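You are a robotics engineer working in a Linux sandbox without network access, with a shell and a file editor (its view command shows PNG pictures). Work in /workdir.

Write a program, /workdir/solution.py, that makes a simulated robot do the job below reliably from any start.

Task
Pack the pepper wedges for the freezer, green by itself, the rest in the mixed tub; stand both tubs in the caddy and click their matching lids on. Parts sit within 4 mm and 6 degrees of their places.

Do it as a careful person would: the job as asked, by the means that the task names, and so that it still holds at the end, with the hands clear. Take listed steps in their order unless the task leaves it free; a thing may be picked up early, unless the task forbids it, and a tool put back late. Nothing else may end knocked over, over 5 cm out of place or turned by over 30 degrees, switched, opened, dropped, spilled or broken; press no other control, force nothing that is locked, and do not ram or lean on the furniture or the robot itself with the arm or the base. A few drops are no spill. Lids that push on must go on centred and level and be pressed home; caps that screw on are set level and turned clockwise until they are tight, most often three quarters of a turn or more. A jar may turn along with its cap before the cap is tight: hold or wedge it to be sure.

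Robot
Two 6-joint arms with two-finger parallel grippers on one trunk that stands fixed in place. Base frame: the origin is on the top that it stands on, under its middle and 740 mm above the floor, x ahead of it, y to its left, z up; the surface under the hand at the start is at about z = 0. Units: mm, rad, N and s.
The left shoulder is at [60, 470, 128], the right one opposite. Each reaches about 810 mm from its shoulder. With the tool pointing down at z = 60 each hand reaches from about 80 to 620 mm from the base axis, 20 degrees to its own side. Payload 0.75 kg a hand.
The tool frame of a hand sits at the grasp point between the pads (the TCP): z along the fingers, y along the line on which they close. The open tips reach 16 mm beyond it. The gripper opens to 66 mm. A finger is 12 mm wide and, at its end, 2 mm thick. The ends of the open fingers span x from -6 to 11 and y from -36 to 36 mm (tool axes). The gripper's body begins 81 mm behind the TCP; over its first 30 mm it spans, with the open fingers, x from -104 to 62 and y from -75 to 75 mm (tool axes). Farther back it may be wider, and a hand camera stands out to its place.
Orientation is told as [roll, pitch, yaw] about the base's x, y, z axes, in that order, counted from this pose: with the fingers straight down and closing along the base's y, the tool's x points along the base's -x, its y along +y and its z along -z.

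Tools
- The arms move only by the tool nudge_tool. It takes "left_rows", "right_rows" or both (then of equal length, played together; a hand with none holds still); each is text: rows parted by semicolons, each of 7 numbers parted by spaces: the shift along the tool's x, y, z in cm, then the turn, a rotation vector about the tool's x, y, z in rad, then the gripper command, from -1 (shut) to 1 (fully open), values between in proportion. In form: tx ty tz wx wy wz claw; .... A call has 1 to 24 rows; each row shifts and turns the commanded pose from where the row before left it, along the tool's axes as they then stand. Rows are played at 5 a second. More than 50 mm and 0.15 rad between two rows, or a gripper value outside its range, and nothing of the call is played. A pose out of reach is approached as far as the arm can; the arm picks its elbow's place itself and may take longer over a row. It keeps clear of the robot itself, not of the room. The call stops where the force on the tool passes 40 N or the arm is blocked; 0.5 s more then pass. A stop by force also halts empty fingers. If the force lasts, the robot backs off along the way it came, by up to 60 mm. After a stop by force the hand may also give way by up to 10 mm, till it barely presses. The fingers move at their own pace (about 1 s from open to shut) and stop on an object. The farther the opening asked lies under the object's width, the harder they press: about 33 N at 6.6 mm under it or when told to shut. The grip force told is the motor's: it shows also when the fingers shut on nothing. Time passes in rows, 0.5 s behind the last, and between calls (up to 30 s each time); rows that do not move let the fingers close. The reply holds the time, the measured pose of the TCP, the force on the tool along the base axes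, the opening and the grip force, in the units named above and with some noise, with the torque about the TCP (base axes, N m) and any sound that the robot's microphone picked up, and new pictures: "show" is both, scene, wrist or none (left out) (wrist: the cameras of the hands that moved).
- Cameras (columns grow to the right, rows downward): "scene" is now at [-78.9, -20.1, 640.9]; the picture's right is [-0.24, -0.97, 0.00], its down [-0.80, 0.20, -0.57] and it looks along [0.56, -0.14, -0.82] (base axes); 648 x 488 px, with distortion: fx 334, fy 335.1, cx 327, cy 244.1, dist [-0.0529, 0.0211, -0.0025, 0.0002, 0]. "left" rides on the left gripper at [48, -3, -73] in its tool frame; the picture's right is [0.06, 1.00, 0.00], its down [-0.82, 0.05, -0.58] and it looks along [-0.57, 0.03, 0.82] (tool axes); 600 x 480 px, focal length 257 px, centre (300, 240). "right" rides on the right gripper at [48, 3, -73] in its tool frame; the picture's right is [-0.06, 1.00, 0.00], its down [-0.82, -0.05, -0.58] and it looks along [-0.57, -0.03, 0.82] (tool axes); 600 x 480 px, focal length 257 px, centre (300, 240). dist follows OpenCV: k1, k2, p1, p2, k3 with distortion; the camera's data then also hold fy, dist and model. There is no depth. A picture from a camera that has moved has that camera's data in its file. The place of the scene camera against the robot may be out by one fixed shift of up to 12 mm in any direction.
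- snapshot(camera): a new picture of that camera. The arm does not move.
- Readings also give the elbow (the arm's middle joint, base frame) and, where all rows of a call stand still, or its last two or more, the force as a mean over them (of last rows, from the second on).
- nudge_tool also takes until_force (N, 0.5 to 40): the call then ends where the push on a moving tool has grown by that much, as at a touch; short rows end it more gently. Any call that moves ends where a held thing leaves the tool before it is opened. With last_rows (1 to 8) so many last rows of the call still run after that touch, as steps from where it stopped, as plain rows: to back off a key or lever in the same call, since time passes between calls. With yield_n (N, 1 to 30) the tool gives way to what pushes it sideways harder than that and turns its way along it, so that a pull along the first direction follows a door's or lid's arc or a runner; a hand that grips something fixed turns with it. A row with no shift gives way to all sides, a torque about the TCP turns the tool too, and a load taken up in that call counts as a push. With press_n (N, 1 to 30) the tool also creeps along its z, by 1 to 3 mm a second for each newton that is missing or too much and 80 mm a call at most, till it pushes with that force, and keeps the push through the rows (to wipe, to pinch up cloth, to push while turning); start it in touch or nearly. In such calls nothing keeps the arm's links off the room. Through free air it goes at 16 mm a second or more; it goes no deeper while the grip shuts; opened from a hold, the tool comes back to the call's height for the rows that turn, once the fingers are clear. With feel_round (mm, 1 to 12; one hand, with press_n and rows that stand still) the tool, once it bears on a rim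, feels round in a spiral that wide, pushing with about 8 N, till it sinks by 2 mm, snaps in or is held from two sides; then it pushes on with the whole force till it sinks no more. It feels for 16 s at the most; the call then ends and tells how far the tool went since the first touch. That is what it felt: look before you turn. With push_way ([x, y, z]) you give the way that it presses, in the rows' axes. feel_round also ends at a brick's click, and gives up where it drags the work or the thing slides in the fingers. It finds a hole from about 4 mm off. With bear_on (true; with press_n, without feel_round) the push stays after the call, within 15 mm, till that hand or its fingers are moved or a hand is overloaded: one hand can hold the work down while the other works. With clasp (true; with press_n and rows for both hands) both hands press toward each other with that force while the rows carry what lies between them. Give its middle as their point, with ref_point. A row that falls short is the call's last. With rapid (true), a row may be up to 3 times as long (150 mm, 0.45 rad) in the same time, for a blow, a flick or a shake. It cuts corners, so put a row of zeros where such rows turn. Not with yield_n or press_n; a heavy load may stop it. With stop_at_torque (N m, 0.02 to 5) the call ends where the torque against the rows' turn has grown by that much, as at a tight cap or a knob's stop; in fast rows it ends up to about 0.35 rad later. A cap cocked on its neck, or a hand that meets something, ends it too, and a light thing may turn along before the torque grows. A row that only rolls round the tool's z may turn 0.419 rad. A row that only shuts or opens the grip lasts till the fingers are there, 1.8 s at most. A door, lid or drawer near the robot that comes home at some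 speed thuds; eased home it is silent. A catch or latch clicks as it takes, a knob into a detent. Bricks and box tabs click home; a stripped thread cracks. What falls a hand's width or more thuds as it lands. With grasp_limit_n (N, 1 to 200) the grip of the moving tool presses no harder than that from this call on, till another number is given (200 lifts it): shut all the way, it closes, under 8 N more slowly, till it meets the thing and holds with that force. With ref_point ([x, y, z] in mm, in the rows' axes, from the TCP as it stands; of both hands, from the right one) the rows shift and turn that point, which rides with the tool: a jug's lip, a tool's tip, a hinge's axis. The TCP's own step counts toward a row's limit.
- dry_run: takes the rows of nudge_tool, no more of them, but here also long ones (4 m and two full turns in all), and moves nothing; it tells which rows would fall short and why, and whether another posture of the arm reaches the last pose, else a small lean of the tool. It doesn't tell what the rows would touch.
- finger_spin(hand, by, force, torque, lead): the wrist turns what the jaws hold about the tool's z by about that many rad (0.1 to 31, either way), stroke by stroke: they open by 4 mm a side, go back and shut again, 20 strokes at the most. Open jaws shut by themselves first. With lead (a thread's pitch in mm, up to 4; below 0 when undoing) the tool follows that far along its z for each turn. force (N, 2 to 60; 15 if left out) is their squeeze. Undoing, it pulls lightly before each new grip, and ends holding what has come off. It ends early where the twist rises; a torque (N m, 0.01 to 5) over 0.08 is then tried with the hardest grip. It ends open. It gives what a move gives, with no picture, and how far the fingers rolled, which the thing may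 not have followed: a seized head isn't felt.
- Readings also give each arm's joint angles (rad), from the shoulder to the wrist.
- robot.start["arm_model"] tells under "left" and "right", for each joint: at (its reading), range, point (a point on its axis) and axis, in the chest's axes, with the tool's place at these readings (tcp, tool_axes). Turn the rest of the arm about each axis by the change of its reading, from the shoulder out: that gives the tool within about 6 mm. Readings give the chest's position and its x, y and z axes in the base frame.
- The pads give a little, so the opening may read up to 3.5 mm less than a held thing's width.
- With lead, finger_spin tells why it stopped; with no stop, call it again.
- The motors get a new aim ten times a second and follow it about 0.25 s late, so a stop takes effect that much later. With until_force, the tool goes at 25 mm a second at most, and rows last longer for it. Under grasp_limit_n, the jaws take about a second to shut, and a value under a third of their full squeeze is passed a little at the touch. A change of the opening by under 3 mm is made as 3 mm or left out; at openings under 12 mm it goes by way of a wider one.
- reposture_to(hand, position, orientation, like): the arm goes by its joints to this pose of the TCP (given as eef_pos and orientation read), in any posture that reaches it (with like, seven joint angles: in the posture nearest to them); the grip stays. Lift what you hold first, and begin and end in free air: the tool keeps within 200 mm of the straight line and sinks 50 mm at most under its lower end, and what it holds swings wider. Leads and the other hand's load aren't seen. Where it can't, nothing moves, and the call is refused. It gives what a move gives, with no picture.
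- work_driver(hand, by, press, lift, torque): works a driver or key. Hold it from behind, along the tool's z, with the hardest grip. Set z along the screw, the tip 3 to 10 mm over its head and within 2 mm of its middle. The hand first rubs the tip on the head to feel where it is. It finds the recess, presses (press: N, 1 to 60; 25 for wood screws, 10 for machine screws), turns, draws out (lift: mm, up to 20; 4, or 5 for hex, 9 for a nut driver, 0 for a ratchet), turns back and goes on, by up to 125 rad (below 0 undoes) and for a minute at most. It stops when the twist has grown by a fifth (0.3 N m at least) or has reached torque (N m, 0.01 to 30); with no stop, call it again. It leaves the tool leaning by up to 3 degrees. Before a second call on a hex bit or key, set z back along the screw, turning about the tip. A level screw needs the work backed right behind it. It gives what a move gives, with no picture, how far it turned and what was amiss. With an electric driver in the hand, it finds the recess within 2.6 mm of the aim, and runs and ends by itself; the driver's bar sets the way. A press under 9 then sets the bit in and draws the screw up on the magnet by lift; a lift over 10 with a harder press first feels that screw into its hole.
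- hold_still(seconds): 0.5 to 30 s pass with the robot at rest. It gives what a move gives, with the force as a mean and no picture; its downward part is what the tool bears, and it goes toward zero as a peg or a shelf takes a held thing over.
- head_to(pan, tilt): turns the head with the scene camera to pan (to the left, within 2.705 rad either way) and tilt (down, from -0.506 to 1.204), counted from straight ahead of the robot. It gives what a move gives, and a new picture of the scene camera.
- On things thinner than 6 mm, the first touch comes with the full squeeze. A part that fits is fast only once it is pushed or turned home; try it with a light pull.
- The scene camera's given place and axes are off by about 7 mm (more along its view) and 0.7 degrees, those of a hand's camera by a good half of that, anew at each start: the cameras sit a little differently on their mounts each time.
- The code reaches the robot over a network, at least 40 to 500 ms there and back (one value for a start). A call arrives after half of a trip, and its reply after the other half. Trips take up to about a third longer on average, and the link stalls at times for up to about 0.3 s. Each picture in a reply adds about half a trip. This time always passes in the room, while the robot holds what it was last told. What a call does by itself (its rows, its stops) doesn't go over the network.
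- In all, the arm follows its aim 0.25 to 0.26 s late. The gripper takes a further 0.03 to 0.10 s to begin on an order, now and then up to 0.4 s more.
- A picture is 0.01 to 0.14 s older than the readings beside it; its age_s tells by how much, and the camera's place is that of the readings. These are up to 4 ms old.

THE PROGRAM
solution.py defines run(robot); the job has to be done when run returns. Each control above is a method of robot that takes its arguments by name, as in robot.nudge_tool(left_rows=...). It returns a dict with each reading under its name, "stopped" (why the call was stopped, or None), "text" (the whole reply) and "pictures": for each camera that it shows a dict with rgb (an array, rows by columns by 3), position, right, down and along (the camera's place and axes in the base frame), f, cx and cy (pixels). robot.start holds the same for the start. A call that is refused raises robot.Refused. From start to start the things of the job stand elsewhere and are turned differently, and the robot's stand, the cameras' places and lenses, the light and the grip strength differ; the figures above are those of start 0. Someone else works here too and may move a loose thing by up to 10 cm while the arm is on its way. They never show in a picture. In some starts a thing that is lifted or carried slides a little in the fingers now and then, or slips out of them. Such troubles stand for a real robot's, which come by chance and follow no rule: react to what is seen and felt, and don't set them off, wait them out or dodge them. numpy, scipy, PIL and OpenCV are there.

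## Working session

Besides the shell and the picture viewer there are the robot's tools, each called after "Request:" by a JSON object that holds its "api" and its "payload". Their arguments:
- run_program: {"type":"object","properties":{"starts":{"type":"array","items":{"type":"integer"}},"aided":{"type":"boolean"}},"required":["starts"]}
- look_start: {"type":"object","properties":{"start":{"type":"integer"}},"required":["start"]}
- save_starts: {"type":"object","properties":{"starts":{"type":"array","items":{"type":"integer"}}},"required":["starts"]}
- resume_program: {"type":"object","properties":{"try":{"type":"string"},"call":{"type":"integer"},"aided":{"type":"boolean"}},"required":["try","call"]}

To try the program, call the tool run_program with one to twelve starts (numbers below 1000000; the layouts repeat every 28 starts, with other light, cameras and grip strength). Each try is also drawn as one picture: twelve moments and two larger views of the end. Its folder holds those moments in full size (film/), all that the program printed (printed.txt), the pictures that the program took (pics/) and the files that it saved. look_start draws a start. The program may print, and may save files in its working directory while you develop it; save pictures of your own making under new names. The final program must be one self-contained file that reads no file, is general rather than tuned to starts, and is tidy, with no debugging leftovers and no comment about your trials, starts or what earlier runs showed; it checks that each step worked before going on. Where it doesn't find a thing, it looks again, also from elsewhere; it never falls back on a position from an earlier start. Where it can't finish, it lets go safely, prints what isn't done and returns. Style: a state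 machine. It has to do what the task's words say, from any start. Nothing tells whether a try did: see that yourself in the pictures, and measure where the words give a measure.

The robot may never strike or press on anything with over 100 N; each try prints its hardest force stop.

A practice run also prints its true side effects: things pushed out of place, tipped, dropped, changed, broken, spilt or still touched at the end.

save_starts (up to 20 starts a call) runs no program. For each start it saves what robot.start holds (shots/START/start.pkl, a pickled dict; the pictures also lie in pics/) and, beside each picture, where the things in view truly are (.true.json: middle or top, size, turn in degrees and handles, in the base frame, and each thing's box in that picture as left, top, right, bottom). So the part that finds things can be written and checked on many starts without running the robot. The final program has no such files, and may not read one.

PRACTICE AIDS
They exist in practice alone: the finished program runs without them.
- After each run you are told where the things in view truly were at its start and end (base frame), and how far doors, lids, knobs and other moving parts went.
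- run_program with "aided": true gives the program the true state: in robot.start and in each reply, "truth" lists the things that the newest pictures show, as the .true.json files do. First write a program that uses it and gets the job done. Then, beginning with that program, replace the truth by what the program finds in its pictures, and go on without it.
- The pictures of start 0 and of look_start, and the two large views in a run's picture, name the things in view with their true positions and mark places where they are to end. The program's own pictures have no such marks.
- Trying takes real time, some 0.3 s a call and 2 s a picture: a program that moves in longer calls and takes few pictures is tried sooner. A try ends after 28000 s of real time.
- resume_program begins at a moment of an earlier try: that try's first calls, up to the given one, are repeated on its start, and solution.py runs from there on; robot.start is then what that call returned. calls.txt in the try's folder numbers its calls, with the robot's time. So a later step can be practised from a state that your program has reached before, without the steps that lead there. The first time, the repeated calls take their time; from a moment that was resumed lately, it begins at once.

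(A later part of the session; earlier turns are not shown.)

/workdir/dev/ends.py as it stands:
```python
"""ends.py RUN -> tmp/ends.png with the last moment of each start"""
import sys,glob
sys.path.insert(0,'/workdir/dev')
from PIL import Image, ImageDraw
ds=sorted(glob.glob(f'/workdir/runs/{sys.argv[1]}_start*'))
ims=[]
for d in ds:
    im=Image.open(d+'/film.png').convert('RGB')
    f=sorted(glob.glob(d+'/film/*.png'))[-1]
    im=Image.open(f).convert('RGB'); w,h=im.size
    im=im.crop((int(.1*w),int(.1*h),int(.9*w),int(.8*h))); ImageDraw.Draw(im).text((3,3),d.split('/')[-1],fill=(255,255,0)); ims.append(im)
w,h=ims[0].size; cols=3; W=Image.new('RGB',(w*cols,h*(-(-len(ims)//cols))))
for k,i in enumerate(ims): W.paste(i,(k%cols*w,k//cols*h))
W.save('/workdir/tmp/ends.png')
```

Request:
{"api": "run_program", "payload": {"starts": [19,12,14,18,21], "aided": true}}

```text
start 19: the program ran to its end; ended at 538 s after 302 calls; force stops 0; side effects: none; picture: runs/022_start19/film.png
truly, at the start (base frame, mm): freezer caddy middle [194.0, -165.0, 11.0], turned 3.0 degrees; green pepper tub middle [249.0, -336.0, 27.0], turned -100.0 degrees; mixed pepper tub middle [376.0, -303.0, 27.0], turned -86.0 degrees; green pepper wedge middle [231.0, 2.0, 11.0], turned -95.0 degrees; green pepper wedge middle [344.0, 226.0, 8.0], turned 43.0 degrees; green pepper wedge middle [325.0, -1.0, 11.0], turned 7.0 degrees; red pepper wedge middle [234.0, 95.0, 18.0], turned -28.0 degrees; orange pepper wedge middle [294.0, 57.0, 18.0], turned 112.0 degrees; yellow pepper wedge middle [488.0, 164.0, 8.0], turned -47.0 degrees; tub lid middle [475.0, -485.0, 13.0], turned 142.0 degrees; tub lid middle [240.0, -470.0, 13.0], turned -3.0 degrees; leaflet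 middle [544.0, -144.0, 133.0], turned -90.0 degrees; small white chopping board middle [266.0, 96.0, 5.0], turned -96.0 degrees; rice ball middle [253.0, 329.0, 23.0], turned -90.0 degrees; rice ball middle [323.0, 339.0, 23.0], turned -20.0 degrees; rice ball middle [393.0, 329.0, 23.0], turned 50.0 degrees
truly, at the end (base frame, mm): freezer caddy middle [194.0, -163.0, 11.0], turned 2.0 degrees; green pepper tub middle [251.0, -162.0, 31.0], turned -70.0 degrees; mixed pepper tub middle [135.0, -167.0, 31.0], turned 152.0 degrees; green pepper wedge middle [244.0, -178.0, 16.0], turned -27.0 degrees; red pepper wedge middle [116.0, -163.0, 16.0], turned 125.0 degrees; orange pepper wedge middle [145.0, -172.0, 22.0], turned -59.0 degrees; tub lid middle [251.0, -162.0, 65.0], turned -180.0 degrees; tub lid middle [135.0, -167.0, 65.0], turned 1.0 degrees; pepper roaster middle [308.0, 559.0, 16.0], turned -90.0 degrees; rice ball middle [323.0, 339.0, 23.0], turned -20.0 degrees; rice ball middle [253.0, 329.0, 23.0], turned -90.0 degrees; oblong plate middle [323.0, 334.0, 6.0], turned -90.0 degrees; rice ball middle [393.0, 329.0, 23.0], turned 50.0 degrees; leaflet middle [582.0, 539.0, 133.0], turned -90.0 degrees
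[68 relay_wedge] Setback: the left hand has come down on something
[72 put_down] Setback: the left hand has come down on something
[76 put_down] Setback: the left hand has come down on something
[302 withdraw] Done: both tubs are packed, in the caddy and shut.
calls 302 t 538.2 cpu 27 MB 160

start 12: the program ran to its end; ended at 573 s after 309 calls; force stops 0; side effects: none; picture: runs/022_start12/film.png
truly, at the start (base frame, mm): freezer caddy middle [345.0, -120.0, 11.0], turned -8.0 degrees; green pepper tub middle [201.0, -307.0, 27.0], turned 89.0 degrees; mixed pepper tub middle [415.0, -268.0, 27.0], turned 84.0 degrees; green pepper wedge middle [193.0, 28.0, 23.0], turned -67.0 degrees; green pepper wedge middle [357.0, 220.0, 8.0], turned 173.0 degrees; green pepper wedge middle [322.0, 70.0, 18.0], turned 4.0 degrees; red pepper wedge middle [171.0, 122.0, 18.0], turned 107.0 degrees; orange pepper wedge middle [238.0, 8.0, 18.0], turned -125.0 degrees; yellow pepper wedge middle [495.0, 124.0, 8.0], turned 170.0 degrees; tub lid middle [445.0, -426.0, 13.0], turned 178.0 degrees; tub lid middle [242.0, -454.0, 13.0], turned -146.0 degrees; small white chopping board middle [262.0, 76.0, 5.0], turned -82.0 degrees; leaflet middle [582.0, -121.0, 133.0], turned -90.0 degrees; rice ball middle [393.0, 329.0, 23.0], turned 50.0 degrees; rice ball middle [323.0, 339.0, 23.0], turned -20.0 degrees; rice ball middle [253.0, 329.0, 23.0], turned -90.0 degrees
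truly, at the end (base frame, mm): freezer caddy middle [347.0, -122.0, 11.0], turned -8.0 degrees; green pepper tub middle [403.0, -131.0, 31.0], turned 74.0 degrees; mixed pepper tub middle [289.0, -116.0, 31.0], turned 117.0 degrees; green pepper wedge middle [389.0, -143.0, 16.0], turned 35.0 degrees; yellow pepper wedge middle [290.0, -112.0, 23.0], turned -45.0 degrees; tub lid middle [403.0, -131.0, 65.0], turned 173.0 degrees; tub lid middle [289.0, -116.0, 65.0], turned 172.0 degrees; rice ball middle [323.0, 339.0, 23.0], turned -20.0 degrees; rice ball middle [253.0, 329.0, 23.0], turned -90.0 degrees; oblong plate middle [323.0, 334.0, 6.0], turned -90.0 degrees; rice ball middle [393.0, 329.0, 23.0], turned 50.0 degrees; leaflet middle [582.0, 539.0, 133.0], turned -90.0 degrees
[90 pick_wedge] Setback: the fingers have shut at 0 mm
[309 withdraw] Not done: 1 wedges lie loose
calls 309 t 572.5 cpu 30 MB 160

start 14: the program ran to its end; ended at 539 s after 274 calls; force stops 0; side effects: none; picture: runs/022_start14/film.png
truly, at the start (base frame, mm): freezer caddy middle [324.0, -98.0, 11.0], turned 178.0 degrees; green pepper tub middle [130.0, -176.0, 27.0], turned -9.0 degrees; mixed pepper tub middle [369.0, -236.0, 27.0], turned -93.0 degrees; green pepper wedge middle [179.0, 26.0, 8.0], turned -98.0 degrees; green pepper wedge middle [290.0, 122.0, 18.0], turned 62.0 degrees; green pepper wedge middle [396.0, 47.0, 18.0], turned -73.0 degrees; red pepper wedge middle [236.0, 52.0, 18.0], turned -176.0 degrees; orange pepper wedge middle [295.0, 15.0, 18.0], turned 172.0 degrees; yellow pepper wedge middle [394.0, 190.0, 15.0], turned 133.0 degrees; tub lid middle [410.0, -424.0, 13.0], turned 58.0 degrees; tub lid middle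 [235.0, -316.0, 13.0], turned -77.0 degrees; small white chopping board middle [336.0, 99.0, 5.0], turned -81.0 degrees; rice ball middle [393.0, 329.0, 23.0], turned 50.0 degrees; leaflet middle [582.0, -121.0, 133.0], turned -90.0 degrees; rice ball middle [323.0, 339.0, 23.0], turned -20.0 degrees; rice ball middle [253.0, 329.0, 23.0], turned -90.0 degrees
truly, at the end (base frame, mm): freezer caddy middle [323.0, -98.0, 11.0], turned 178.0 degrees; green pepper tub middle [379.0, -101.0, 31.0], turned -9.0 degrees; mixed pepper tub middle [265.0, -98.0, 31.0], turned -65.0 degrees; green pepper wedge middle [368.0, -117.0, 16.0], turned 80.0 degrees; green pepper wedge middle [375.0, -83.0, 19.0], turned -141.0 degrees; red pepper wedge middle [272.0, -87.0, 16.0], turned -115.0 degrees; orange pepper wedge middle [255.0, -117.0, 16.0], turned -117.0 degrees; yellow pepper wedge middle [275.0, -74.0, 23.0], turned 65.0 degrees; tub lid middle [379.0, -101.0, 65.0], turned 1.0 degrees; tub lid middle [265.0, -98.0, 65.0], turned -180.0 degrees; pepper roaster middle [308.0, 559.0, 16.0], turned -90.0 degrees; rice ball middle [323.0, 339.0, 23.0], turned -20.0 degrees; rice ball middle [253.0, 329.0, 23.0], turned -90.0 degrees; oblong plate middle [323.0, 334.0, 6.0], turned -90.0 degrees; rice ball middle [393.0, 329.0, 23.0], turned 50.0 degrees; leaflet middle [582.0, 539.0, 133.0], turned -90.0 degrees
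[274 withdraw] Done: both tubs are packed, in the caddy and shut.
calls 274 t 538.6 cpu 24 MB 160

start 18: the program ran to its end; ended at 528 s after 307 calls; force stops 0; side effects: none; picture: runs/022_start18/film.png
truly, at the start (base frame, mm): freezer caddy middle [388.0, -121.0, 11.0], turned -90.0 degrees; green pepper tub middle [285.0, -324.0, 27.0], turned 2.0 degrees; mixed pepper tub middle [425.0, -313.0, 27.0], turned -94.0 degrees; green pepper wedge middle [242.0, 125.0, 8.0], turned 124.0 degrees; green pepper wedge middle [414.0, 214.0, 8.0], turned 113.0 degrees; green pepper wedge middle [479.0, 45.0, 18.0], turned -96.0 degrees; red pepper wedge middle [344.0, 239.0, 8.0], turned -72.0 degrees; orange pepper wedge middle [416.0, 35.0, 18.0], turned 42.0 degrees; yellow pepper wedge middle [523.0, 190.0, 8.0], turned 153.0 degrees; tub lid middle [594.0, -445.0, 13.0], turned -162.0 degrees; tub lid middle [357.0, -464.0, 13.0], turned -58.0 degrees; small white chopping board middle [380.0, 103.0, 5.0], turned -90.0 degrees; rice ball middle [303.0, 329.0, 23.0], turned -90.0 degrees; rice ball middle [373.0, 339.0, 23.0], turned -20.0 degrees; rice ball middle [443.0, 329.0, 23.0], turned 50.0 degrees; oblong plate middle [373.0, 334.0, 6.0], turned -90.0 degrees
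truly, at the end (base frame, mm): freezer caddy middle [382.0, -123.0, 11.0], turned -88.0 degrees; green pepper tub middle [379.0, -67.0, 31.0], turned 17.0 degrees; mixed pepper tub middle [385.0, -181.0, 31.0], turned -79.0 degrees; green pepper wedge middle [365.0, -84.0, 16.0], turned -125.0 degrees; red pepper wedge middle [367.0, -195.0, 16.0], turned -136.0 degrees; tub lid middle [379.0, -67.0, 65.0], turned -86.0 degrees; tub lid middle [385.0, -181.0, 65.0], turned 95.0 degrees; pepper roaster middle [358.0, 559.0, 16.0], turned -90.0 degrees; rice ball middle [303.0, 329.0, 23.0], turned -90.0 degrees; rice ball middle [373.0, 339.0, 23.0], turned -20.0 degrees; oblong plate middle [373.0, 334.0, 6.0], turned -90.0 degrees; rice ball middle [443.0, 329.0, 23.0], turned 50.0 degrees; leaflet middle [632.0, 539.0, 133.0], turned -90.0 degrees
[307 withdraw] Done: both tubs are packed, in the caddy and shut.
calls 307 t 527.5 cpu 27 MB 160

start 21: the program ran to its end; ended at 733 s after 369 calls; force stops 0; side effects: none; picture: runs/022_start21/film.png
truly, at the start (base frame, mm): freezer caddy middle [327.0, -43.0, 11.0], turned 2.0 degrees; green pepper tub middle [229.0, -222.0, 27.0], turned -15.0 degrees; mixed pepper tub middle [389.0, -263.0, 27.0], turned -38.0 degrees; green pepper wedge middle [220.0, 65.0, 8.0], turned 103.0 degrees; green pepper wedge middle [342.0, 198.0, 13.0], turned 85.0 degrees; green pepper wedge middle [474.0, 90.0, 23.0], turned -118.0 degrees; red pepper wedge middle [203.0, 132.0, 8.0], turned -21.0 degrees; orange pepper wedge middle [303.0, 58.0, 18.0], turned 142.0 degrees; yellow pepper wedge middle [486.0, 130.0, 18.0], turned -4.0 degrees; tub lid middle [471.0, -431.0, 13.0], turned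 7.0 degrees; tub lid middle [311.0, -426.0, 13.0], turned 93.0 degrees; small white chopping board middle [394.0, 123.0, 5.0], turned -88.0 degrees; rice ball middle [303.0, 329.0, 23.0], turned -90.0 degrees; rice ball middle [373.0, 339.0, 23.0], turned -20.0 degrees; oblong plate middle [373.0, 334.0, 6.0], turned -90.0 degrees; rice ball middle [443.0, 329.0, 23.0], turned 50.0 degrees
truly, at the end (base frame, mm): freezer caddy middle [330.0, -39.0, 11.0], turned 1.0 degrees; green pepper tub middle [387.0, -40.0, 31.0], turned -14.0 degrees; mixed pepper tub middle [273.0, -41.0, 31.0], turned -6.0 degrees; yellow pepper wedge middle [284.0, -26.0, 23.0], turned -114.0 degrees; tub lid middle [387.0, -40.0, 65.0], turned 1.0 degrees; tub lid middle [273.0, -41.0, 65.0], turned -179.0 degrees; pepper roaster middle [358.0, 559.0, 16.0], turned -90.0 degrees; rice ball middle [303.0, 329.0, 23.0], turned -90.0 degrees; rice ball middle [373.0, 339.0, 23.0], turned -20.0 degrees; oblong plate middle [373.0, 334.0, 6.0], turned -90.0 degrees; rice ball middle [443.0, 329.0, 23.0], turned 50.0 degrees; cored yellow pepper middle [290.0, 776.0, 38.0], turned -84.0 degrees; cored green pepper middle [378.0, 776.0, 38.0], turned -78.0 degrees; leaflet middle [632.0, 539.0, 133.0], turned -90.0 degrees; cored red pepper middle [466.0, 775.0, 38.0], turned -90.0 degrees; bamboo chopping board middle [378.0, 821.0, 5.0], turned -90.0 degrees
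[33 pick_wedge] Setback: a wedge is not where it was
[73 pick_wedge] Setback: a wedge is not where it was
[90 relay_wedge] Setback: the left hand has come down on something
[110 pick_wedge] Setback: the right hand stopped in row 4 (right hand): the held thing left the tool; the commanded pose is now the measured one
[336 pick_lid] Setback: the mixed tub's lid is not where it was
[369 withdraw] Done: both tubs are packed, in the caddy and shut.
calls 369 t 732.9 cpu 38 MB 162
```

```bash
cd /workdir; cut -c1-170 runs/022_start19/trace.txt | awk '/^\[5[0-9]\]/{c=1} /^\[9[0-9]\]/{c=0} c' | head -70; echo ======; grep -n -E "^\[|wedges|Setback|grip \(0" runs/022_start12/trace.txt | cut -c1-200
```

```text
[54] t=96 pick_wedge left ('green', array([334.7, 219.3,  12. ]))
     55 to [334.7 219.3 105. ] 2 miss [-0.6 -2.3 -0.7] 0.6 lean 0 tw -0.0 F [-8.1, 9.0, -1.4]
     wedge [341.9 223.7   6.9] axis z 0.0 crown z 1.0 misfit 0.2 (array([-2.1, -2.3, -1.1]), [0.0, 15.0])
     57 to [344.  225.8  62.5] 2 miss [ 1.2 -0.  -2. ] 0.2 lean 0 tw 1.5 F [0.8, -1.4, 5.7]
     wedge [343.5 224.5   6.9] axis z 0.0 crown z 1.0 misfit 0.7 (array([-0.5, -1.5, -1.1]), [0.0, 15.0])
     59 to [345.6 226.6  41.5] 1 miss [-1.2  0.9 -1.1] 0.2 lean 0 tw 1.5 F [1.6, -3.0, 5.5]
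     60 to [345.6 226.6  24.5] 1 miss [-0.6  1.3  0.3] 0.1 lean 0 tw 1.5 F [2.2, -1.2, 6.3]
     61 to [345.6 226.6  20.5] 1 miss [-0.4  0.1  0.6] 0.1 lean 0 tw 1.5 F [-7.9, 7.5, 1.5]
     press (2, 1.2) None moved [ 1.4 -1.6 -4. ] F [-4.9, 5.2, 2.9]
     grip (0, 6) 25.9
     64 to [347.3 224.4  46.4] 1 miss [-0.2  0.4 -3.4] 0.7 lean 0 tw 1.5 F [-1.3, 1.1, -9.5]
[64] t=113 relay_wedge left 
     66 to [250.    0.   45.5] 3 miss [-1.3  0.2 -5.1] 0.5 lean 0 tw -0.8 F [2.1, -4.6, 4.7]
     67 to [250.    0.   24.5] 1 miss [-0.9  0.8  3.5] 0.5 lean 0 tw -0.8 F [2.7, -7.6, 17.8]
     68 to [250.    0.   20.5] 1 miss [ 0.3 -1.7  7.9] 0.8 lean 0 tw -0.8 F [-0.5, 0.0, 18.7]
Setback: the left hand has come down on something
[68] t=123 recover left 
     grip (0,) 25.9
[69] t=124 put_down left 
     70 to [230.    0.   45.5] 2 miss [ 1.3  1.5 -6.2] 0.8 lean 0 tw -0.0 F [4.1, -11.6, -5.1]
     71 to [230.    0.   24.5] 1 miss [ 1.4 -1.9  3.8] 0.4 lean 0 tw -0.0 F [3.1, -6.8, 20.5]
     72 to [230.    0.   20.5] 1 miss [ 1.4 -2.2  7.9] 1.2 lean 0 tw -0.0 F [4.2, -6.0, 23.0]
Setback: the left hand has come down on something
[72] t=129 recover left 
     grip (0,) 25.9
[73] t=130 put_down left 
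     74 to [230.    0.   45.5] 2 miss [-0.4  2.  -9.2] 0.8 lean 0 tw -0.0 F [-0.7, 2.2, -8.9]
     75 to [230.    0.   24.5] 1 miss [ 0.7 -1.9  3.5] 0.3 lean 0 tw -0.0 F [1.4, -4.2, 19.2]
     76 to [230.    0.   20.5] 1 miss [ 1.5 -3.6  7.6] 0.7 lean 0 tw -0.0 F [0.6, -4.7, 24.6]
Setback: the left hand has come down on something
[76] t=134 recover left 
     grip (0,) 25.7
     press (3, 5) None moved [-1.1  2.7  0.1] F [-2.0, 1.2, 7.9]
     grip (33.7,) 33.8
     81 to [230.9  -1.2  95.1] 1 miss [ -0.8   3.1 -14.3] 2.1 lean 0 tw 0.0 F [-2.0, 1.8, -7.9]
[81] t=145 survey left 
     82 to [280. 490. 260.] 2 miss [-2.   1.4 -4.6] 0.9 lean 0 tw -0.1 F [-8.0, -1.8, -9.5]
     wedges [('m', 476, 161, 12), ('g', 232, 7, 0), ('m', 235, 90, 0)] leaflets [array([475.8, 527.7]), array([ 439.7, -147.2])]
[83] t=149 pick_wedge right ('green', array([232.3,   7.2,  12. ]))
     84 to [232.3   7.2 105. ] 2 miss [-3.3  2.7 -1.1] 0.4 lean 0 tw -0.0 F [-6.2, -19.2, -4.1]
     level tilt [-0.3 -1.5  0. ] rise -2.0 trust 10 merit 0.65
     wedge [233.9   9.4  14.5] axis z 0.0 crown z 0.9 misfit 0.6 (array([1.9, 2.4, 2.5]), [-1.0, 26.0])
     86 to [237.5  -3.9  69.7] 2 miss [ 0.6 -0.2  0.1] 0.2 lean 16 tw 0.7 F [5.9, 15.8, -1.7]
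     level tilt [ 1.5 -1.6  0. ] rise -3.6 trust 9 merit 0.70
     wedge [232.1   9.6  12. ] axis z 0.0 crown z 0.9 misfit 0.4 (array([0.1, 2.6, 0. ]), [-1.0, 26.0])
     88 to [235.    1.4  49.5] 1 miss [ 0.3  0.7 -0.5] 0.4 lean 16 tw 0.8 F [-4.1, -9.3, 1.4]
     89 to [233.4   5.8  33.2] 1 miss [ 0.2  0.9 -1.4] 0.2 lean 16 tw 0.8 F [-5.3, -12.7, 1.4]
     90 to [233.    6.9  29.3] 1 miss [ 1.  -0.5 -2.1] 0.4 lean 16 tw 0.8 F [-4.8, -11.8, 1.6]
     grip (0, 6) 25.4
     92 to [234.    6.9  57.4] 1 miss [-1.  -0.7  0.2] 0.2 lean 16 tw 0.8 F [0.2, -0.2, -7.5]
======
1:[0] t=0 survey right 
4:     wedges [('m', 485, 128, 11), ('g', 347, 220, 9), ('g', 322, 75, 4), ('m', 243, 8, 4), ('g', 201, 30, 8), ('m', 173, 123, 2)] leaflets [array([473.5, 519.3]), array([ 481.7, -137.1])]
5:[3] t=7 measure right 
19:[12] t=23 survey right 
21:     wedges [('m', 484, 124, 11), ('g', 348, 217, 9), ('g', 321, 72, 2), ('m', 241, 6, 3), ('g', 200, 29, 7), ('m', 174, 122, 2)] leaflets [array([479.2, 516.6]), array([ 480.2, -110.4])]
22:[14] t=28 pick_wedge right ('mixed', array([241.4,   6.4,  12. ]))
32:     grip (0, 6) 25.8
34:[23] t=44 drop_wedge right 
45:[31] t=58 pick_wedge left ('green', array([318.7,  83.8,  16.9]))
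55:     grip (0, 6) 25.7
57:[40] t=74 relay_wedge left 
63:[45] t=85 pick_wedge left ('green', array([348.4, 217.1,  12. ]))
72:     grip (0, 6) 31.6
74:     grip (0, 6) 25.7
76:[57] t=108 relay_wedge left 
81:[61] t=119 pick_wedge left ('mixed', array([173.7, 122.2,  12. ]))
91:     grip (0, 6) 25.2
93:[70] t=132 relay_wedge left 
99:[75] t=141 pick_wedge left ('mixed', array([483.9, 123.8,  12. ]))
112:     grip (0, 6) 0.0
113:Setback: the fingers have shut at 0 mm
114:[90] t=178 recover left 
117:[92] t=183 survey left 
119:     wedges [('m', 484, 124, 10), ('m', 310, 34, 1), ('g', 253, 25, 3), ('g', 207, -45, 1), ('g', 200, 29, 7)] leaflets [array([479.3, 482.4]), array([ 480. , -110.2])]
120:[95] t=191 pick_wedge right ('green', array([207.5, -45. ,  12. ]))
130:     grip (0, 6) 25.8
132:[104] t=206 drop_wedge right 
142:[111] t=217 pick_wedge right ('mixed', array([310.5,  34.3,  12. ]))
152:     grip (0, 6) 25.3
154:[120] t=231 drop_wedge right 
164:[127] t=244 pick_wedge right ('green', array([200.2,  28.9,  12. ]))
175:     grip (0, 6) 32.6
177:[137] t=262 drop_wedge right 
187:[144] t=274 pick_wedge right ('green', array([246.1,  36.5,  16.9]))
197:     grip (0, 6) 25.7
199:[153] t=288 drop_wedge right 
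210:[161] t=303 pick_wedge left ('mixed', array([484.1, 123.8,  12. ]))
223:     grip (0, 6) 26.2
225:[178] t=344 relay_wedge left 
232:[185] t=362 pick_wedge right ('mixed', array([254.2,  25.3,  25.8]))
242:     grip (0, 6) 25.7
244:[194] t=377 drop_wedge right 
254:[201] t=390 survey right 
256:     wedges [] leaflets [array([479.3, 482.3]), array([ 479.9, -110.2])]
257:[203] t=395 pick_tub right 
270:     grip (0, 200) 2.7
272:[214] t=413 set_tub right 
284:[224] t=428 survey right 
286:     wedges [] leaflets [array([479.2, 482.2]), array([ 480.3, -110.5])]
287:[226] t=433 pick_tub right 
300:     grip (0, 200) 2.4
302:[237] t=450 set_tub right 
313:[246] t=464 survey right 
315:     wedges [] leaflets [array([ 479.8, -109.7]), array([479.2, 482.5])]
316:[248] t=469 sight_lid right 
320:[250] t=472 sight_tub right 
323:[252] t=477 pick_lid right 
330:     grip (0, 200) 11.7
332:[259] t=491 press_lid right 
347:[273] t=516 check_lid right 
349:[275] t=517 survey right 
351:     wedges [] leaflets [array([ 479.7, -121.2]), array([479.3, 482.6])]
352:[277] t=522 sight_lid right 
356:[279] t=524 sight_tub right 
361:[283] t=529 pick_lid right 
368:     grip (0, 200) 11.7
370:[290] t=541 press_lid right 
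386:[304] t=564 check_lid right 
388:[306] t=566 survey right 
390:     wedges [('m', 310, -171, 62)] leaflets [array([ 478.4, -122.1]), array([479.1, 515.5])]
391:[309] t=572 withdraw right 
392:Not done: 1 wedges lie loose
```

```bash
cd /workdir; python3 dev/ends.py 022
```

```text
(no output)
```

View /workdir/tmp/ends.png

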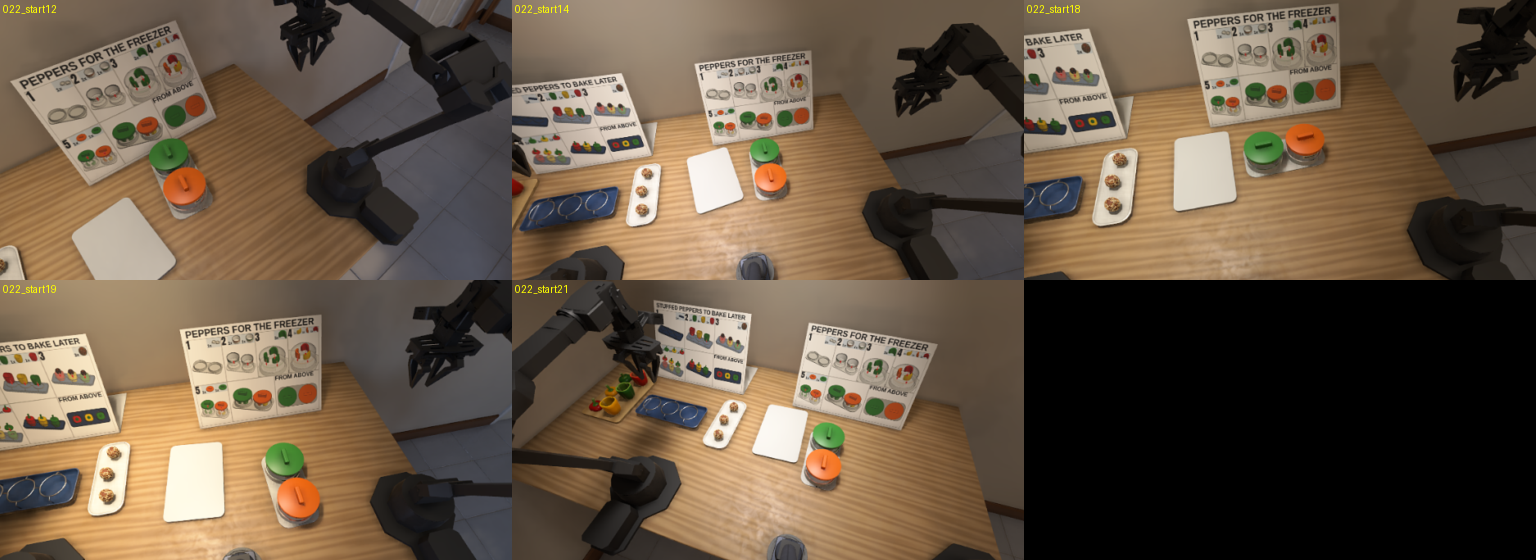

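```bash
cd /workdir; ls runs/022_start12/pics | tail -6; cut -c1-170 runs/022_start12/trace.txt | sed -n '99,116p;210,231p'; echo =====; cut -c1-190 runs/022_start21/trace.txt | sed -n '20,175p'
```

```text
348_right.json
348_right.png
350_scene.json
350_scene.png
351_scene.json
351_scene.png
[75] t=141 pick_wedge left ('mixed', array([483.9, 123.8,  12. ]))
     76 to [483.9 123.8 105. ] 3 miss [3.8 0.3 0.3] 0.3 lean 3 tw -2.4 F [4.0, -3.7, 5.9]
     level tilt [-3.9  0.7  0. ] rise -7.1 trust 13 merit 0.85
     wedge [493.2 123.9   6.9] axis z 0.0 crown z 1.0 misfit 0.4 (array([-1.8, -0.1, -1.1]), [0.0, 15.0])
     79 to [473.7 142.1  63.1] 3 miss [-4.1  1.8 -3.3] 0.6 lean 28 tw 0.5 F [2.3, -1.1, 5.0]
     wedge [486.7 119.5   6.9] axis z 0.0 crown z 1.0 misfit 0.5 (array([-8.3, -4.5, -1.1]), [0.0, 15.0])
     82 to [482.2 133.5  62.6] 3 miss [-1.4  3.  -2.7] 0.7 lean 17 tw -1.1 F [3.5, -3.3, 6.1]
     wedge [488.2 127.8   9.9] axis z 0.3 crown z 1.0 misfit 0.5 (array([-6.8,  3.8,  1.9]), [0.0, 15.0])
     85 to [464.4 145.7  60.9] 3 miss [ 0.   1.7 -2.1] 0.4 lean 28 tw -2.6 F [2.5, -2.1, 6.0]
     wedge [489.8 121.6   6.9] axis z 0.0 crown z 1.0 misfit 0.5 (array([-5.2, -2.4, -1.1]), [0.0, 15.0])
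     87 to [472.4 134.1  42.1] 1 miss [-1.2  0.3 -0.6] 0.3 lean 28 tw -2.6 F [-11.2, 10.4, 1.7]
     88 to [478.5 129.1  27. ] 1 miss [ 0.6 -0.5 -0.1] 0.4 lean 28 tw -2.6 F [-10.1, 10.2, 2.1]
     89 to [479.9 127.9  23.5] 1 miss [ 0.5 -0.2  0.5] 0.3 lean 28 tw -2.6 F [-12.1, 8.6, 0.6]
     grip (0, 6) 0.0
Setback: the fingers have shut at 0 mm
[90] t=178 recover left 
     grip (8.0,) 8.0
     92 to [455.1 150.3  86.4] 1 miss [-3.   1.  -0.3] 0.5 lean 27 tw -2.6 F [8.1, -8.4, -4.6]
[161] t=303 pick_wedge left ('mixed', array([484.1, 123.8,  12. ]))
     163 to [484.1 123.8 105. ] 3 miss [-4.5 -3.1 -8.4] 1.4 lean 3 tw -2.4 F [3.6, -3.2, 6.5]
     level tilt [-3.7  0.8  0. ] rise -6.1 trust 16 merit 0.88
     wedge [492.8 124.2   6.9] axis z 0.0 crown z 1.0 misfit 0.5 (array([-2.2,  0.2, -1.1]), [0.0, 15.0])
     166 to [473.3 142.3  63.1] 5 miss [-3.4 -1.8 -6.9] 0.7 lean 28 tw 0.5 F [3.0, -2.1, 6.4]
     wedge [486.8 119.5   6.9] axis z 0.0 crown z 1.0 misfit 0.6 (array([-8.2, -4.5, -1.1]), [0.0, 15.0])
     169 to [482.3 133.5  62.6] 3 miss [ 0.8  2.4 -4.5] 0.5 lean 17 tw -1.1 F [2.4, -2.7, 5.9]
     wedge [488.5 127.6   9.9] axis z 0.3 crown z 1.0 misfit 0.4 (array([-6.5,  3.6,  1.9]), [0.0, 15.0])
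     172 to [464.7 145.5  60.9] 3 miss [-2.5  3.1  0.3] 0.3 lean 28 tw -2.6 F [1.7, -1.7, 5.6]
     wedge [489.7 121.8   6.9] axis z 0.0 crown z 1.0 misfit 0.5 (array([-5.3, -2.2, -1.1]), [0.0, 15.0])
     174 to [472.3 134.3  42.1] 1 miss [-0.6  0.4 -2.5] 0.3 lean 28 tw -2.6 F [-10.8, 10.0, 3.4]
     175 to [478.4 129.2  27. ] 1 miss [-0.5 -0.1 -3.6] 0.3 lean 28 tw -2.6 F [-12.2, 10.6, 2.1]
     press (2, 1.2) None moved [ 2.1 -1.8 -8.9] F [-7.7, 5.5, 4.0]
     grip (0, 6) 26.2
     178 to [480.5 127.2  44.8] 1 miss [-1.5  0.3 -9.5] 1.0 lean 28 tw -2.6 F [0.1, -0.1, -9.0]
[178] t=344 relay_wedge left 
     180 to [250.   20.   63.2] 3 miss [ 0.5 -0.5 -5.6] 0.3 lean 0 tw -0.8 F [1.0, -4.0, 6.1]
     181 to [250.   20.   42.2] 1 miss [-0.5 -1.4 -1.8] 0.2 lean 0 tw -0.8 F [2.0, -5.9, 7.1]
     182 to [250.   20.   38.2] 1 miss [ 0.5 -0.7 -0.3] 0.2 lean 0 tw -0.8 F [-0.4, -2.7, 5.9]
     grip (34.2,) 34.7
     184 to [251.3  20.   70. ] 1 miss [0.2 0.8 0.3] 0.2 lean 0 tw -0.8 F [-1.1, 1.6, -9.1]
     185 to [280. 490. 260.] 2 miss [-3.5  0.  -4.1] 0.6 lean 0 tw -0.1 F [-9.4, -1.2, -8.6]
=====
     13 to [ 280. -490.  260.] 2 miss [-0.4  1.5 -0.5] 0.6 lean 0 tw 0.1 F [0.1, 1.1, -7.8]
     wedges [('g', 492, 98, 19), ('g', 346, 198, 3), ('m', 303, 64, 6), ('m', 202, 134, 2)] leaflets [array([539.3, 537.3]), array([539.1, -93.1])]
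[14] t=28 pick_wedge left ('green', array([345.5, 197.8,  12. ]))
     15 to [345.5 197.8 105. ] 2 miss [-0.6 -1.  -4.4] 0.4 lean 0 tw -0.0 F [-8.1, 7.5, 1.2]
     level tilt [-3.3 -1.6  0. ] rise 0.6 trust 6 merit 0.65
     wedge [345.9 198.7  11.9] axis z 0.0 crown z 1.0 misfit 0.5 (array([ 3.9,  0.7, -1.1]), [-1.0, 26.0])
     17 to [345.9 195.7  72.5] 2 miss [-0.8  0.5 -3.6] 0.6 lean 0 tw -0.8 F [1.0, -0.2, 5.0]
     level tilt [-3.5 -1.6  0. ] rise 1.0 trust 8 merit 0.66
     wedge [344.  198.4  11.9] axis z 0.0 crown z 1.0 misfit 0.7 (array([ 2. ,  0.4, -1.1]), [-1.0, 26.0])
     19 to [344.  195.4  51.5] 1 miss [-1.  -0.4 -2.8] 0.4 lean 0 tw -0.8 F [0.9, -0.8, 5.9]
     20 to [344.  195.4  34.5] 1 miss [-0.4  0.2 -2. ] 0.2 lean 0 tw -0.8 F [1.2, -1.6, 6.2]
     21 to [344.  195.4  30.5] 1 miss [-0.8  0.8 -2.1] 0.6 lean 0 tw -0.8 F [-3.8, 4.8, 4.4]
     grip (0, 6) 25.8
     23 to [344.4 195.6  58.2] 1 miss [ 0.2 -1.   1.1] 0.2 lean 0 tw -0.8 F [0.7, -0.4, -8.6]
[23] t=45 relay_wedge left 
     24 to [230.   40.   48.7] 3 miss [-0.8  0.4 -0.1] 0.1 lean 0 tw -0.7 F [0.9, -2.5, 5.2]
     25 to [230.   40.   27.7] 1 miss [-0.6  0.3  1.6] 0.3 lean 0 tw -0.7 F [0.2, -4.8, 8.8]
     26 to [230.   40.   23.7] 1 miss [-0.3 -0.3  3.3] 0.4 lean 0 tw -0.7 F [0.2, -1.9, 9.8]
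     grip (33.5,) 33.6
     28 to [229.8  40.8  57.8] 1 miss [ 0.3 -0.9  3.8] 0.6 lean 0 tw -0.7 F [0.1, -1.5, -8.0]
     29 to [280. 490. 260.] 2 miss [-0.8  0.  -0.5] 0.6 lean 0 tw -0.1 F [-7.0, -1.5, -7.9]
[29] t=59 pick_wedge right ('green', array([230.9,  42.8,   7.4]))
     30 to [230.9  42.8 105. ] 2 miss [-2.  -1.9 -6.4] 1.1 lean 2 tw 0.0 F [-7.0, -23.6, -4.5]
     wedge [231.9  44.3  14.6] axis z 0.9 crown z 0.5 misfit 0.8 (array([ 0.9, -3.7,  2.6]), [-3.0, 26.0])
     32 to [230.4  50.1  60.5] 2 miss [-0.2  1.3 -3.6] 0.4 lean 0 tw 0.6 F [-6.3, -22.7, -1.9]
Setback: a wedge is not where it was
[33] t=66 recover right 
     grip (59.0,) 59.1
     35 to [230.9  52.4  95. ] 1 miss [-1.5 -0.4  0.6] 0.5 lean 0 tw 0.6 F [-1.7, -4.7, -8.5]
[35] t=69 survey right 
     36 to [ 280. -490.  260.] 2 miss [-3.5 -0.6 -5.1] 1.2 lean 0 tw 0.1 F [-7.8, 2.8, -8.9]
     wedges [('g', 492, 98, 19), ('m', 485, 136, 5), ('m', 302, 65, 6)] leaflets [array([538.8, 537. ]), array([539.2, -93.1])]
[37] t=75 pick_wedge left ('mixed', array([301.7,  64.6,  12. ]))
     38 to [301.7  64.6 105. ] 2 miss [-3.1  0.2 -0.4] 0.5 lean 0 tw -0.0 F [-6.3, 13.4, -2.3]
     wedge [307.8  60.5  16.9] axis z 0.0 crown z 1.0 misfit 0.5 (array([ 4.8,  2.5, -1.1]), [10.0, 25.0])
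     40 to [310.3  58.7  72.5] 2 miss [-0.3 -2.   0.2] 0.4 lean 0 tw 0.4 F [-7.9, 12.4, -0.2]
     wedge [308.1  60.   16.9] axis z 0.0 crown z 1.0 misfit 0.5 (array([ 5.1,  2. , -1.1]), [10.0, 25.0])
     42 to [310.5  58.2  51.5] 1 miss [ 0.2  0.7 -1.6] 0.4 lean 0 tw 0.4 F [1.1, -1.7, 5.3]
     43 to [310.5  58.2  34.5] 1 miss [0.3 0.7 0.3] 0.2 lean 0 tw 0.4 F [1.4, -1.5, 5.5]
     44 to [310.5  58.2  30.5] 1 miss [-0.9 -0.1 -0. ] 0.3 lean 0 tw 0.4 F [0.1, 0.0, 5.9]
     grip (0, 6) 25.5
     46 to [309.1  58.1  58.2] 1 miss [ 0.7 -2.   3.3] 0.1 lean 0 tw 0.4 F [0.2, -0.4, -8.1]
[46] t=92 relay_wedge left 
     47 to [180.2   0.1  47.1] 3 miss [-1.2  0.2  0.1] 0.4 lean 7 tw -0.5 F [1.0, -0.7, 5.7]
     48 to [180.7   0.2  26.1] 1 miss [0.1 0.2 1.1] 0.3 lean 7 tw -0.5 F [0.3, -2.2, 5.1]
     49 to [180.2   0.1  22.1] 1 miss [ 0.5 -0.6  0.3] 0.1 lean 7 tw -0.5 F [1.0, -2.2, 4.7]
     grip (33.5,) 33.6
     51 to [184.7   0.3  56.4] 1 miss [1.1 0.1 2.4] 0.3 lean 6 tw -0.6 F [-0.6, -0.7, -7.1]
     52 to [280. 490. 260.] 2 miss [-1.2  1.7 -3.5] 0.8 lean 0 tw -0.1 F [-7.8, -1.0, -7.4]
[52] t=107 pick_wedge right ('mixed', array([179.7,   2.6,  10.8]))
     53 to [179.7   2.6 105. ] 2 miss [-0.2 -3.  -4.9] 0.7 lean 6 tw 0.0 F [-4.9, -18.4, -3.0]
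     wedge [175.4  -5.    6.9] axis z 0.0 crown z 1.0 misfit 0.5 (array([ 2.4, -0. , -1.1]), [0.0, 15.0])
     55 to [183.2  -4.6  64.9] 2 miss [ 2.   0.8 -3. ] 0.4 lean 7 tw -0.0 F [1.7, 5.6, 5.1]
     wedge [175.   -5.3   6.9] axis z 0.0 crown z 1.0 misfit 0.4 (array([ 2. , -0.3, -1.1]), [0.0, 15.0])
     57 to [180.4  -4.1  44.1] 1 miss [ 0.1  1.3 -1.1] 0.3 lean 7 tw -0.0 F [1.7, 3.3, 5.1]
     58 to [178.4  -3.4  27.2] 1 miss [-1.2  1.7 -0.8] 0.1 lean 7 tw -0.0 F [0.3, 4.3, 5.2]
     59 to [178.   -3.2  23.3] 1 miss [0.  0.2 1. ] 0.2 lean 7 tw -0.0 F [1.2, 4.0, 6.0]
     press (2, 1.2) None moved [ 0.8 -0.1 -8.6] F [-0.3, 1.5, 7.1]
     grip (0, 6) 26.3
     62 to [181.   -3.1  44.6] 1 miss [-1.9 -3.3 -9.7] 1.6 lean 7 tw -0.0 F [-1.6, -2.0, -7.7]
[62] t=123 drop_wedge right 
     63 to [ 392.2 -264.9  125. ] 2 miss [-2.8 -1.3 -4.9] 0.8 lean 0 tw -0.0 F [-10.4, -6.2, -4.5]
     level tilt [1.4 1.9 0. ] rise 0.2 trust 5 merit 0.50
     sight mixed tub True [ 390.4 -265.9    0. ] [ 1.4 -2.9] merit 0.50 
     65 to [ 376.  -274.8   83. ] 1 miss [ 0.2 -0.2  0.1] 0.2 lean 0 tw 0.0 F [11.0, 8.5, 0.5]
     66 to [ 376.  -274.8   45. ] 1 miss [ 0.5  0.  -2.6] 0.5 lean 0 tw 0.0 F [2.8, 2.2, 6.3]
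     grip (33.8,) 33.6
     68 to [ 376.8 -275.5  121.7] 1 miss [-0.4  1.1  1.3] 0.7 lean 0 tw -0.0 F [-1.9, -0.5, -8.7]
     level tilt [2.2 1.7 0. ] rise 1.2 trust 6 merit 0.52
     sight mixed tub True [ 390.1 -269.4   -0.6] [ 1.1 -3.4] merit 0.52 
[69] t=136 pick_wedge right ('green', array([231.9,  48.7,   6.9]))
     70 to [231.9  48.7 105. ] 2 miss [ 0.2 -1.1 -1.6] 0.4 lean 3 tw -0.9 F [-7.4, -24.2, -5.4]
     level tilt [ 2.  -1.3  0. ] rise -1.8 trust 10 merit 0.77
     wedge [231.8  47.7  12.3] axis z 0.5 crown z 0.9 misfit 0.8 (array([ 0.8, -0.3,  0.3]), [-3.0, 26.0])
     72 to [231.   52.3  60.5] 2 miss [ 0.4  0.6 -1.8] 0.4 lean 0 tw 0.5 F [-8.1, -24.8, -1.6]
Setback: a wedge is not where it was
[73] t=144 recover right 
     grip (58.7,) 58.8
     75 to [231.4  53.8  95.1] 1 miss [-1.  -1.3  2.4] 0.5 lean 0 tw 0.5 F [-1.0, -4.6, -7.8]
[75] t=148 survey right 
     76 to [ 280. -490.  260.] 2 miss [-1.8  1.2 -1.9] 0.8 lean 0 tw 0.1 F [-7.3, 0.8, -8.8]
     wedges [('g', 492, 99, 20), ('m', 485, 136, 5), ('m', 202, 134, 2)] leaflets [array([538.8, 537. ]), array([539.2, -93. ])]
[77] t=153 pick_wedge left ('mixed', array([202.3, 134.4,  12. ]))
     78 to [202.3 134.4 105. ] 2 miss [-0.2  0.1 -0.9] 0.6 lean 0 tw -0.0 F [-3.5, 9.8, 0.2]
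     wedge [208.8 134.8   6.9] axis z 0.0 crown z 1.0 misfit 0.2 (array([ 5.8,  2.8, -1.1]), [0.0, 15.0])
     80 to [211.6 133.8  62.5] 2 miss [-0.9  1.  -1.8] 0.2 lean 0 tw 0.8 F [-0.1, -1.6, 6.1]
     wedge [209.4 135.5   6.9] axis z 0.0 crown z 1.0 misfit 0.4 (array([ 6.4,  3.5, -1.1]), [0.0, 15.0])
     82 to [212.3 134.4  41.5] 1 miss [-0.8  0.2 -2.6] 0.2 lean 0 tw 0.8 F [-0.9, -0.8, 5.1]
     83 to [212.3 134.4  24.5] 1 miss [ 0.3  0.2 -0.7] 0.2 lean 0 tw 0.8 F [-0.9, -1.9, 5.5]
     84 to [212.3 134.4  20.5] 1 miss [ 0.4  0.5 -1.4] 0.4 lean 0 tw 0.8 F [0.6, 0.1, 5.8]
     press (2, 1.2) None moved [-0.2 -0.1 -3.2] F [0.0, -2.9, 12.3]
     grip (0, 6) 25.5
     87 to [210.9 131.   45.6] 1 miss [ 0.2  5.2 -7.9] 1.6 lean 1 tw 0.8 F [0.8, -2.9, -8.2]
[87] t=172 relay_wedge left 
     88 to [230.   40.   45.5] 3 miss [-0.1  3.4 -7.1] 1.0 lean 0 tw -0.7 F [0.6, -1.1, 5.4]
     89 to [230.   40.   24.5] 1 miss [1.1 0.9 4.8] 0.5 lean 0 tw -0.7 F [1.6, -3.5, 21.1]
     90 to [230.   40.   20.5] 1 miss [ 1.3 -1.3  8.7] 0.8 lean 0 tw -0.7 F [-1.0, 4.5, 24.5]
Setback: the left hand has come down on something
[90] t=180 recover left 
     grip (0,) 25.2
[91] t=181 put_down left 
     92 to [230.   40.   45.5] 2 miss [-1.6  0.1 -7.6] 0.5 lean 0 tw -0.0 F [1.2, -4.1, -6.2]
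     93 to [230.   40.   24.5] 1 miss [-0.2  0.8  1.9] 0.4 lean 0 tw -0.0 F [0.8, -4.9, 20.8]
     94 to [230.   40.   20.5] 1 miss [ 0.9 -1.1  5.7] 0.8 lean 0 tw -0.0 F [-0.8, -3.3, 24.0]
     grip (33.2,) 32.8
     96 to [227.8  38.   61.1] 1 miss [ 2.4  2.3 -7.8] 1.0 lean 1 tw -0.0 F [-0.4, -0.9, -8.4]
[96] t=190 survey left 
     97 to [280. 490. 260.] 2 miss [-0.8 -0.1 -4.4] 0.5 lean 0 tw -0.1 F [-8.0, -0.7, -7.9]
     wedges [('g', 492, 98, 19), ('m', 485, 136, 5), ('m', 234, 33, 8), ('g', 220, 76, 0)] leaflets [array([539.4, 537.2]), array([539.2, -93.1])]
[98] t=195 pick_wedge right ('mixed', array([233.8,  33.1,  12. ]))
     99 to [233.8  33.1 105. ] 2 miss [-2.5 -1.  -3.7] 0.5 lean 0 tw -1.5 F [-7.6, -23.6, -4.6]
     level tilt [ 3.2 -1.3  0. ] rise 4.1 trust 16 merit 0.72
     wedge [229.   38.   15.4] axis z 0.3 crown z 0.9 misfit 0.4 (array([ 4. , -1. ,  0.4]), [-2.0, 31.0])
     101 to [233.4  22.7  60.7] 2 miss [ 0.  -0.7 -1.5] 0.4 lean 24 tw 0.8 F [-7.4, -12.5, -0.5]
     wedge [238.   24.1  12.3] axis z 0.5 crown z 0.9 misfit 0.7 (array([-3. , -3.9,  4.3]), [0.0, 15.0])
     103 to [230.3  30.6  63.2] 2 miss [-0.6  0.4 -0.9] 0.7 lean 10 tw 1.4 F [-3.9, -17.0, -0.8]
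     wedge [241.3  32.6   6.9] axis z 0.0 crown z 1.0 misfit 0.7 (array([ 0.3,  4.6, -1.1]), [0.0, 15.0])
     105 to [234.3  38.   40.7] 1 miss [ 2.   0.7 -0.7] 0.3 lean 10 tw 1.4 F [-3.1, -13.5, 1.5]
     106 to [236.4  36.   24. ] 1 miss [-0.2  1.1 -0.7] 0.2 lean 10 tw 1.4 F [0.6, 7.1, 5.1]
     107 to [236.9  35.5  20. ] 1 miss [-0.7  0.   0.8] 0.2 lean 10 tw 1.4 F [5.6, 23.7, -1.7]
     press (2, 1.2) None moved [ 0.8 -0.1 -3. ] F [6.2, 22.0, 2.4]
     grip (0, 6) 32.5
   ! 110 nudge_tool stopped in row 4 (right hand): the held thing left the tool; the commanded pose is now the measured one None
Setback: the right hand stopped in row 4 (right hand): the held thing left the tool; the commanded pose is now the measured one
[110] t=221 recover right 
     grip (0,) 0.0
     grip (8.0,) 8.1
     113 to [231.1  40.6  94.2] 1 miss [-0.7 -0.8 -3.8] 1.3 lean 9 tw 1.4 F [-2.3, -7.8, -6.9]
[113] t=225 survey right 
     115 to [ 280. -490.  260.] 2 miss [-1.6  0.3 -5.2] 0.8 lean 0 tw 0.1 F [-6.7, 2.4, -6.3]
     wedges [('g', 492, 99, 20), ('m', 485, 136, 5), ('g', 236, 34, 9)] leaflets [array([539.4, 537.3]), array([539.1, -93. ])]
[116] t=233 pick_wedge right ('green', array([236.1,  34.3,  12. ]))
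     117 to [236.1  34.3 105. ] 2 miss [ 1.6 -2.1 -2. ] 0.8 lean 0 tw -2.4 F [-6.1, -22.1, -3.5]
     wedge [247.8  34.9  17.3] axis z -0.7 crown z 0.6 misfit 0.5 (array([3.8, 5.9, 9.3]), [0.0, 15.0])
     119 to [241.4  39.   63.1] 2 miss [ 1.   0.7 -1.8] 0.6 lean 10 tw -1.5 F [3.9, 12.9, 3.9]
     wedge [250.4  29.4  12.3] axis z 0.5 crown z 0.9 misfit 0.6 (array([6.4, 0.4, 4.3]), [0.0, 15.0])
     121 to [243.3  35.8  63.4] 2 miss [ 0.9 -0.7 -0.7] 0.4 lean 12 tw -1.6 F [-3.4, -16.7, -4.9]
     level tilt [ 3.1 -0.3  0. ] rise 1.1 trust 18 merit 0.63
     wedge [250.2  30.3  12.3] axis z 0.5 crown z 0.9 misfit 0.8 (array([6.2, 1.3, 4.3]), [0.0, 15.0])
     123 to [246.6  33.9  42.7] 1 miss [0.7 0.3 0.8] 0.3 lean 12 tw -1.6 F [1.0, 6.1, 5.1]
     124 to [249.2  31.7  26. ] 1 miss [ 0.9 -0.1 -1.2] 0.2 lean 12 tw -1.6 F [-0.3, 2.3, 4.2]
     125 to [249.8  31.1  22.1] 1 miss [ 0.2 -0.1 -1.4] 0.2 lean 12 tw -1.6 F [-0.1, 2.7, 5.0]
     press (2, 1.2) None moved [ 0.5  0.6 -1. ] F [3.0, 14.2, 11.5]
     grip (0, 6) 31.1
     128 to [251.5  29.9  49. ] 1 miss [ -1.2  -1.8 -13.5] 1.3 lean 12 tw -1.6 F [-2.2, -3.9, -7.7]
[128] t=257 drop_wedge right 
     129 to [ 231.8 -223.   125. ] 2 miss [-1.7 -1.5 -4.4] 0.5 lean 0 tw -0.0 F [8.0, 10.1, -0.1]
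     level tilt [2.3 1.5 0. ] rise 1.3 trust 4 merit 0.48
     sight green tub True [ 232.3 -224.    -0.4] [ 3.3 -2. ] merit 0.48 
     131 to [ 224.8 -234.6   82.6] 1 miss [-0.7 -2.2 -4.5] 0.5 lean 0 tw -0.0 F [2.1, 2.6, 6.5]
     132 to [ 224.8 -234.6   44.6] 1 miss [-1.3 -1.2 -2.4] 0.6 lean 0 tw -0.0 F [2.2, 1.9, 6.7]
     grip (38.8,) 38.9
     134 to [ 224.  -235.3  122.1] 1 miss [-2.5 -0.8 -0.4] 0.7 lean 0 tw -0.0 F [-1.4, 0.3, -9.5]
     level tilt [2.4 1.7 0. ] rise 1.4 trust 7 merit 0.54
     sight green tub True [ 232.7 -225.4   -0.3] [ 3.7 -2.4] merit 0.54 
[135] t=270 pick_wedge right ('mixed', array([237.2,  37.2,   6.9]))
```

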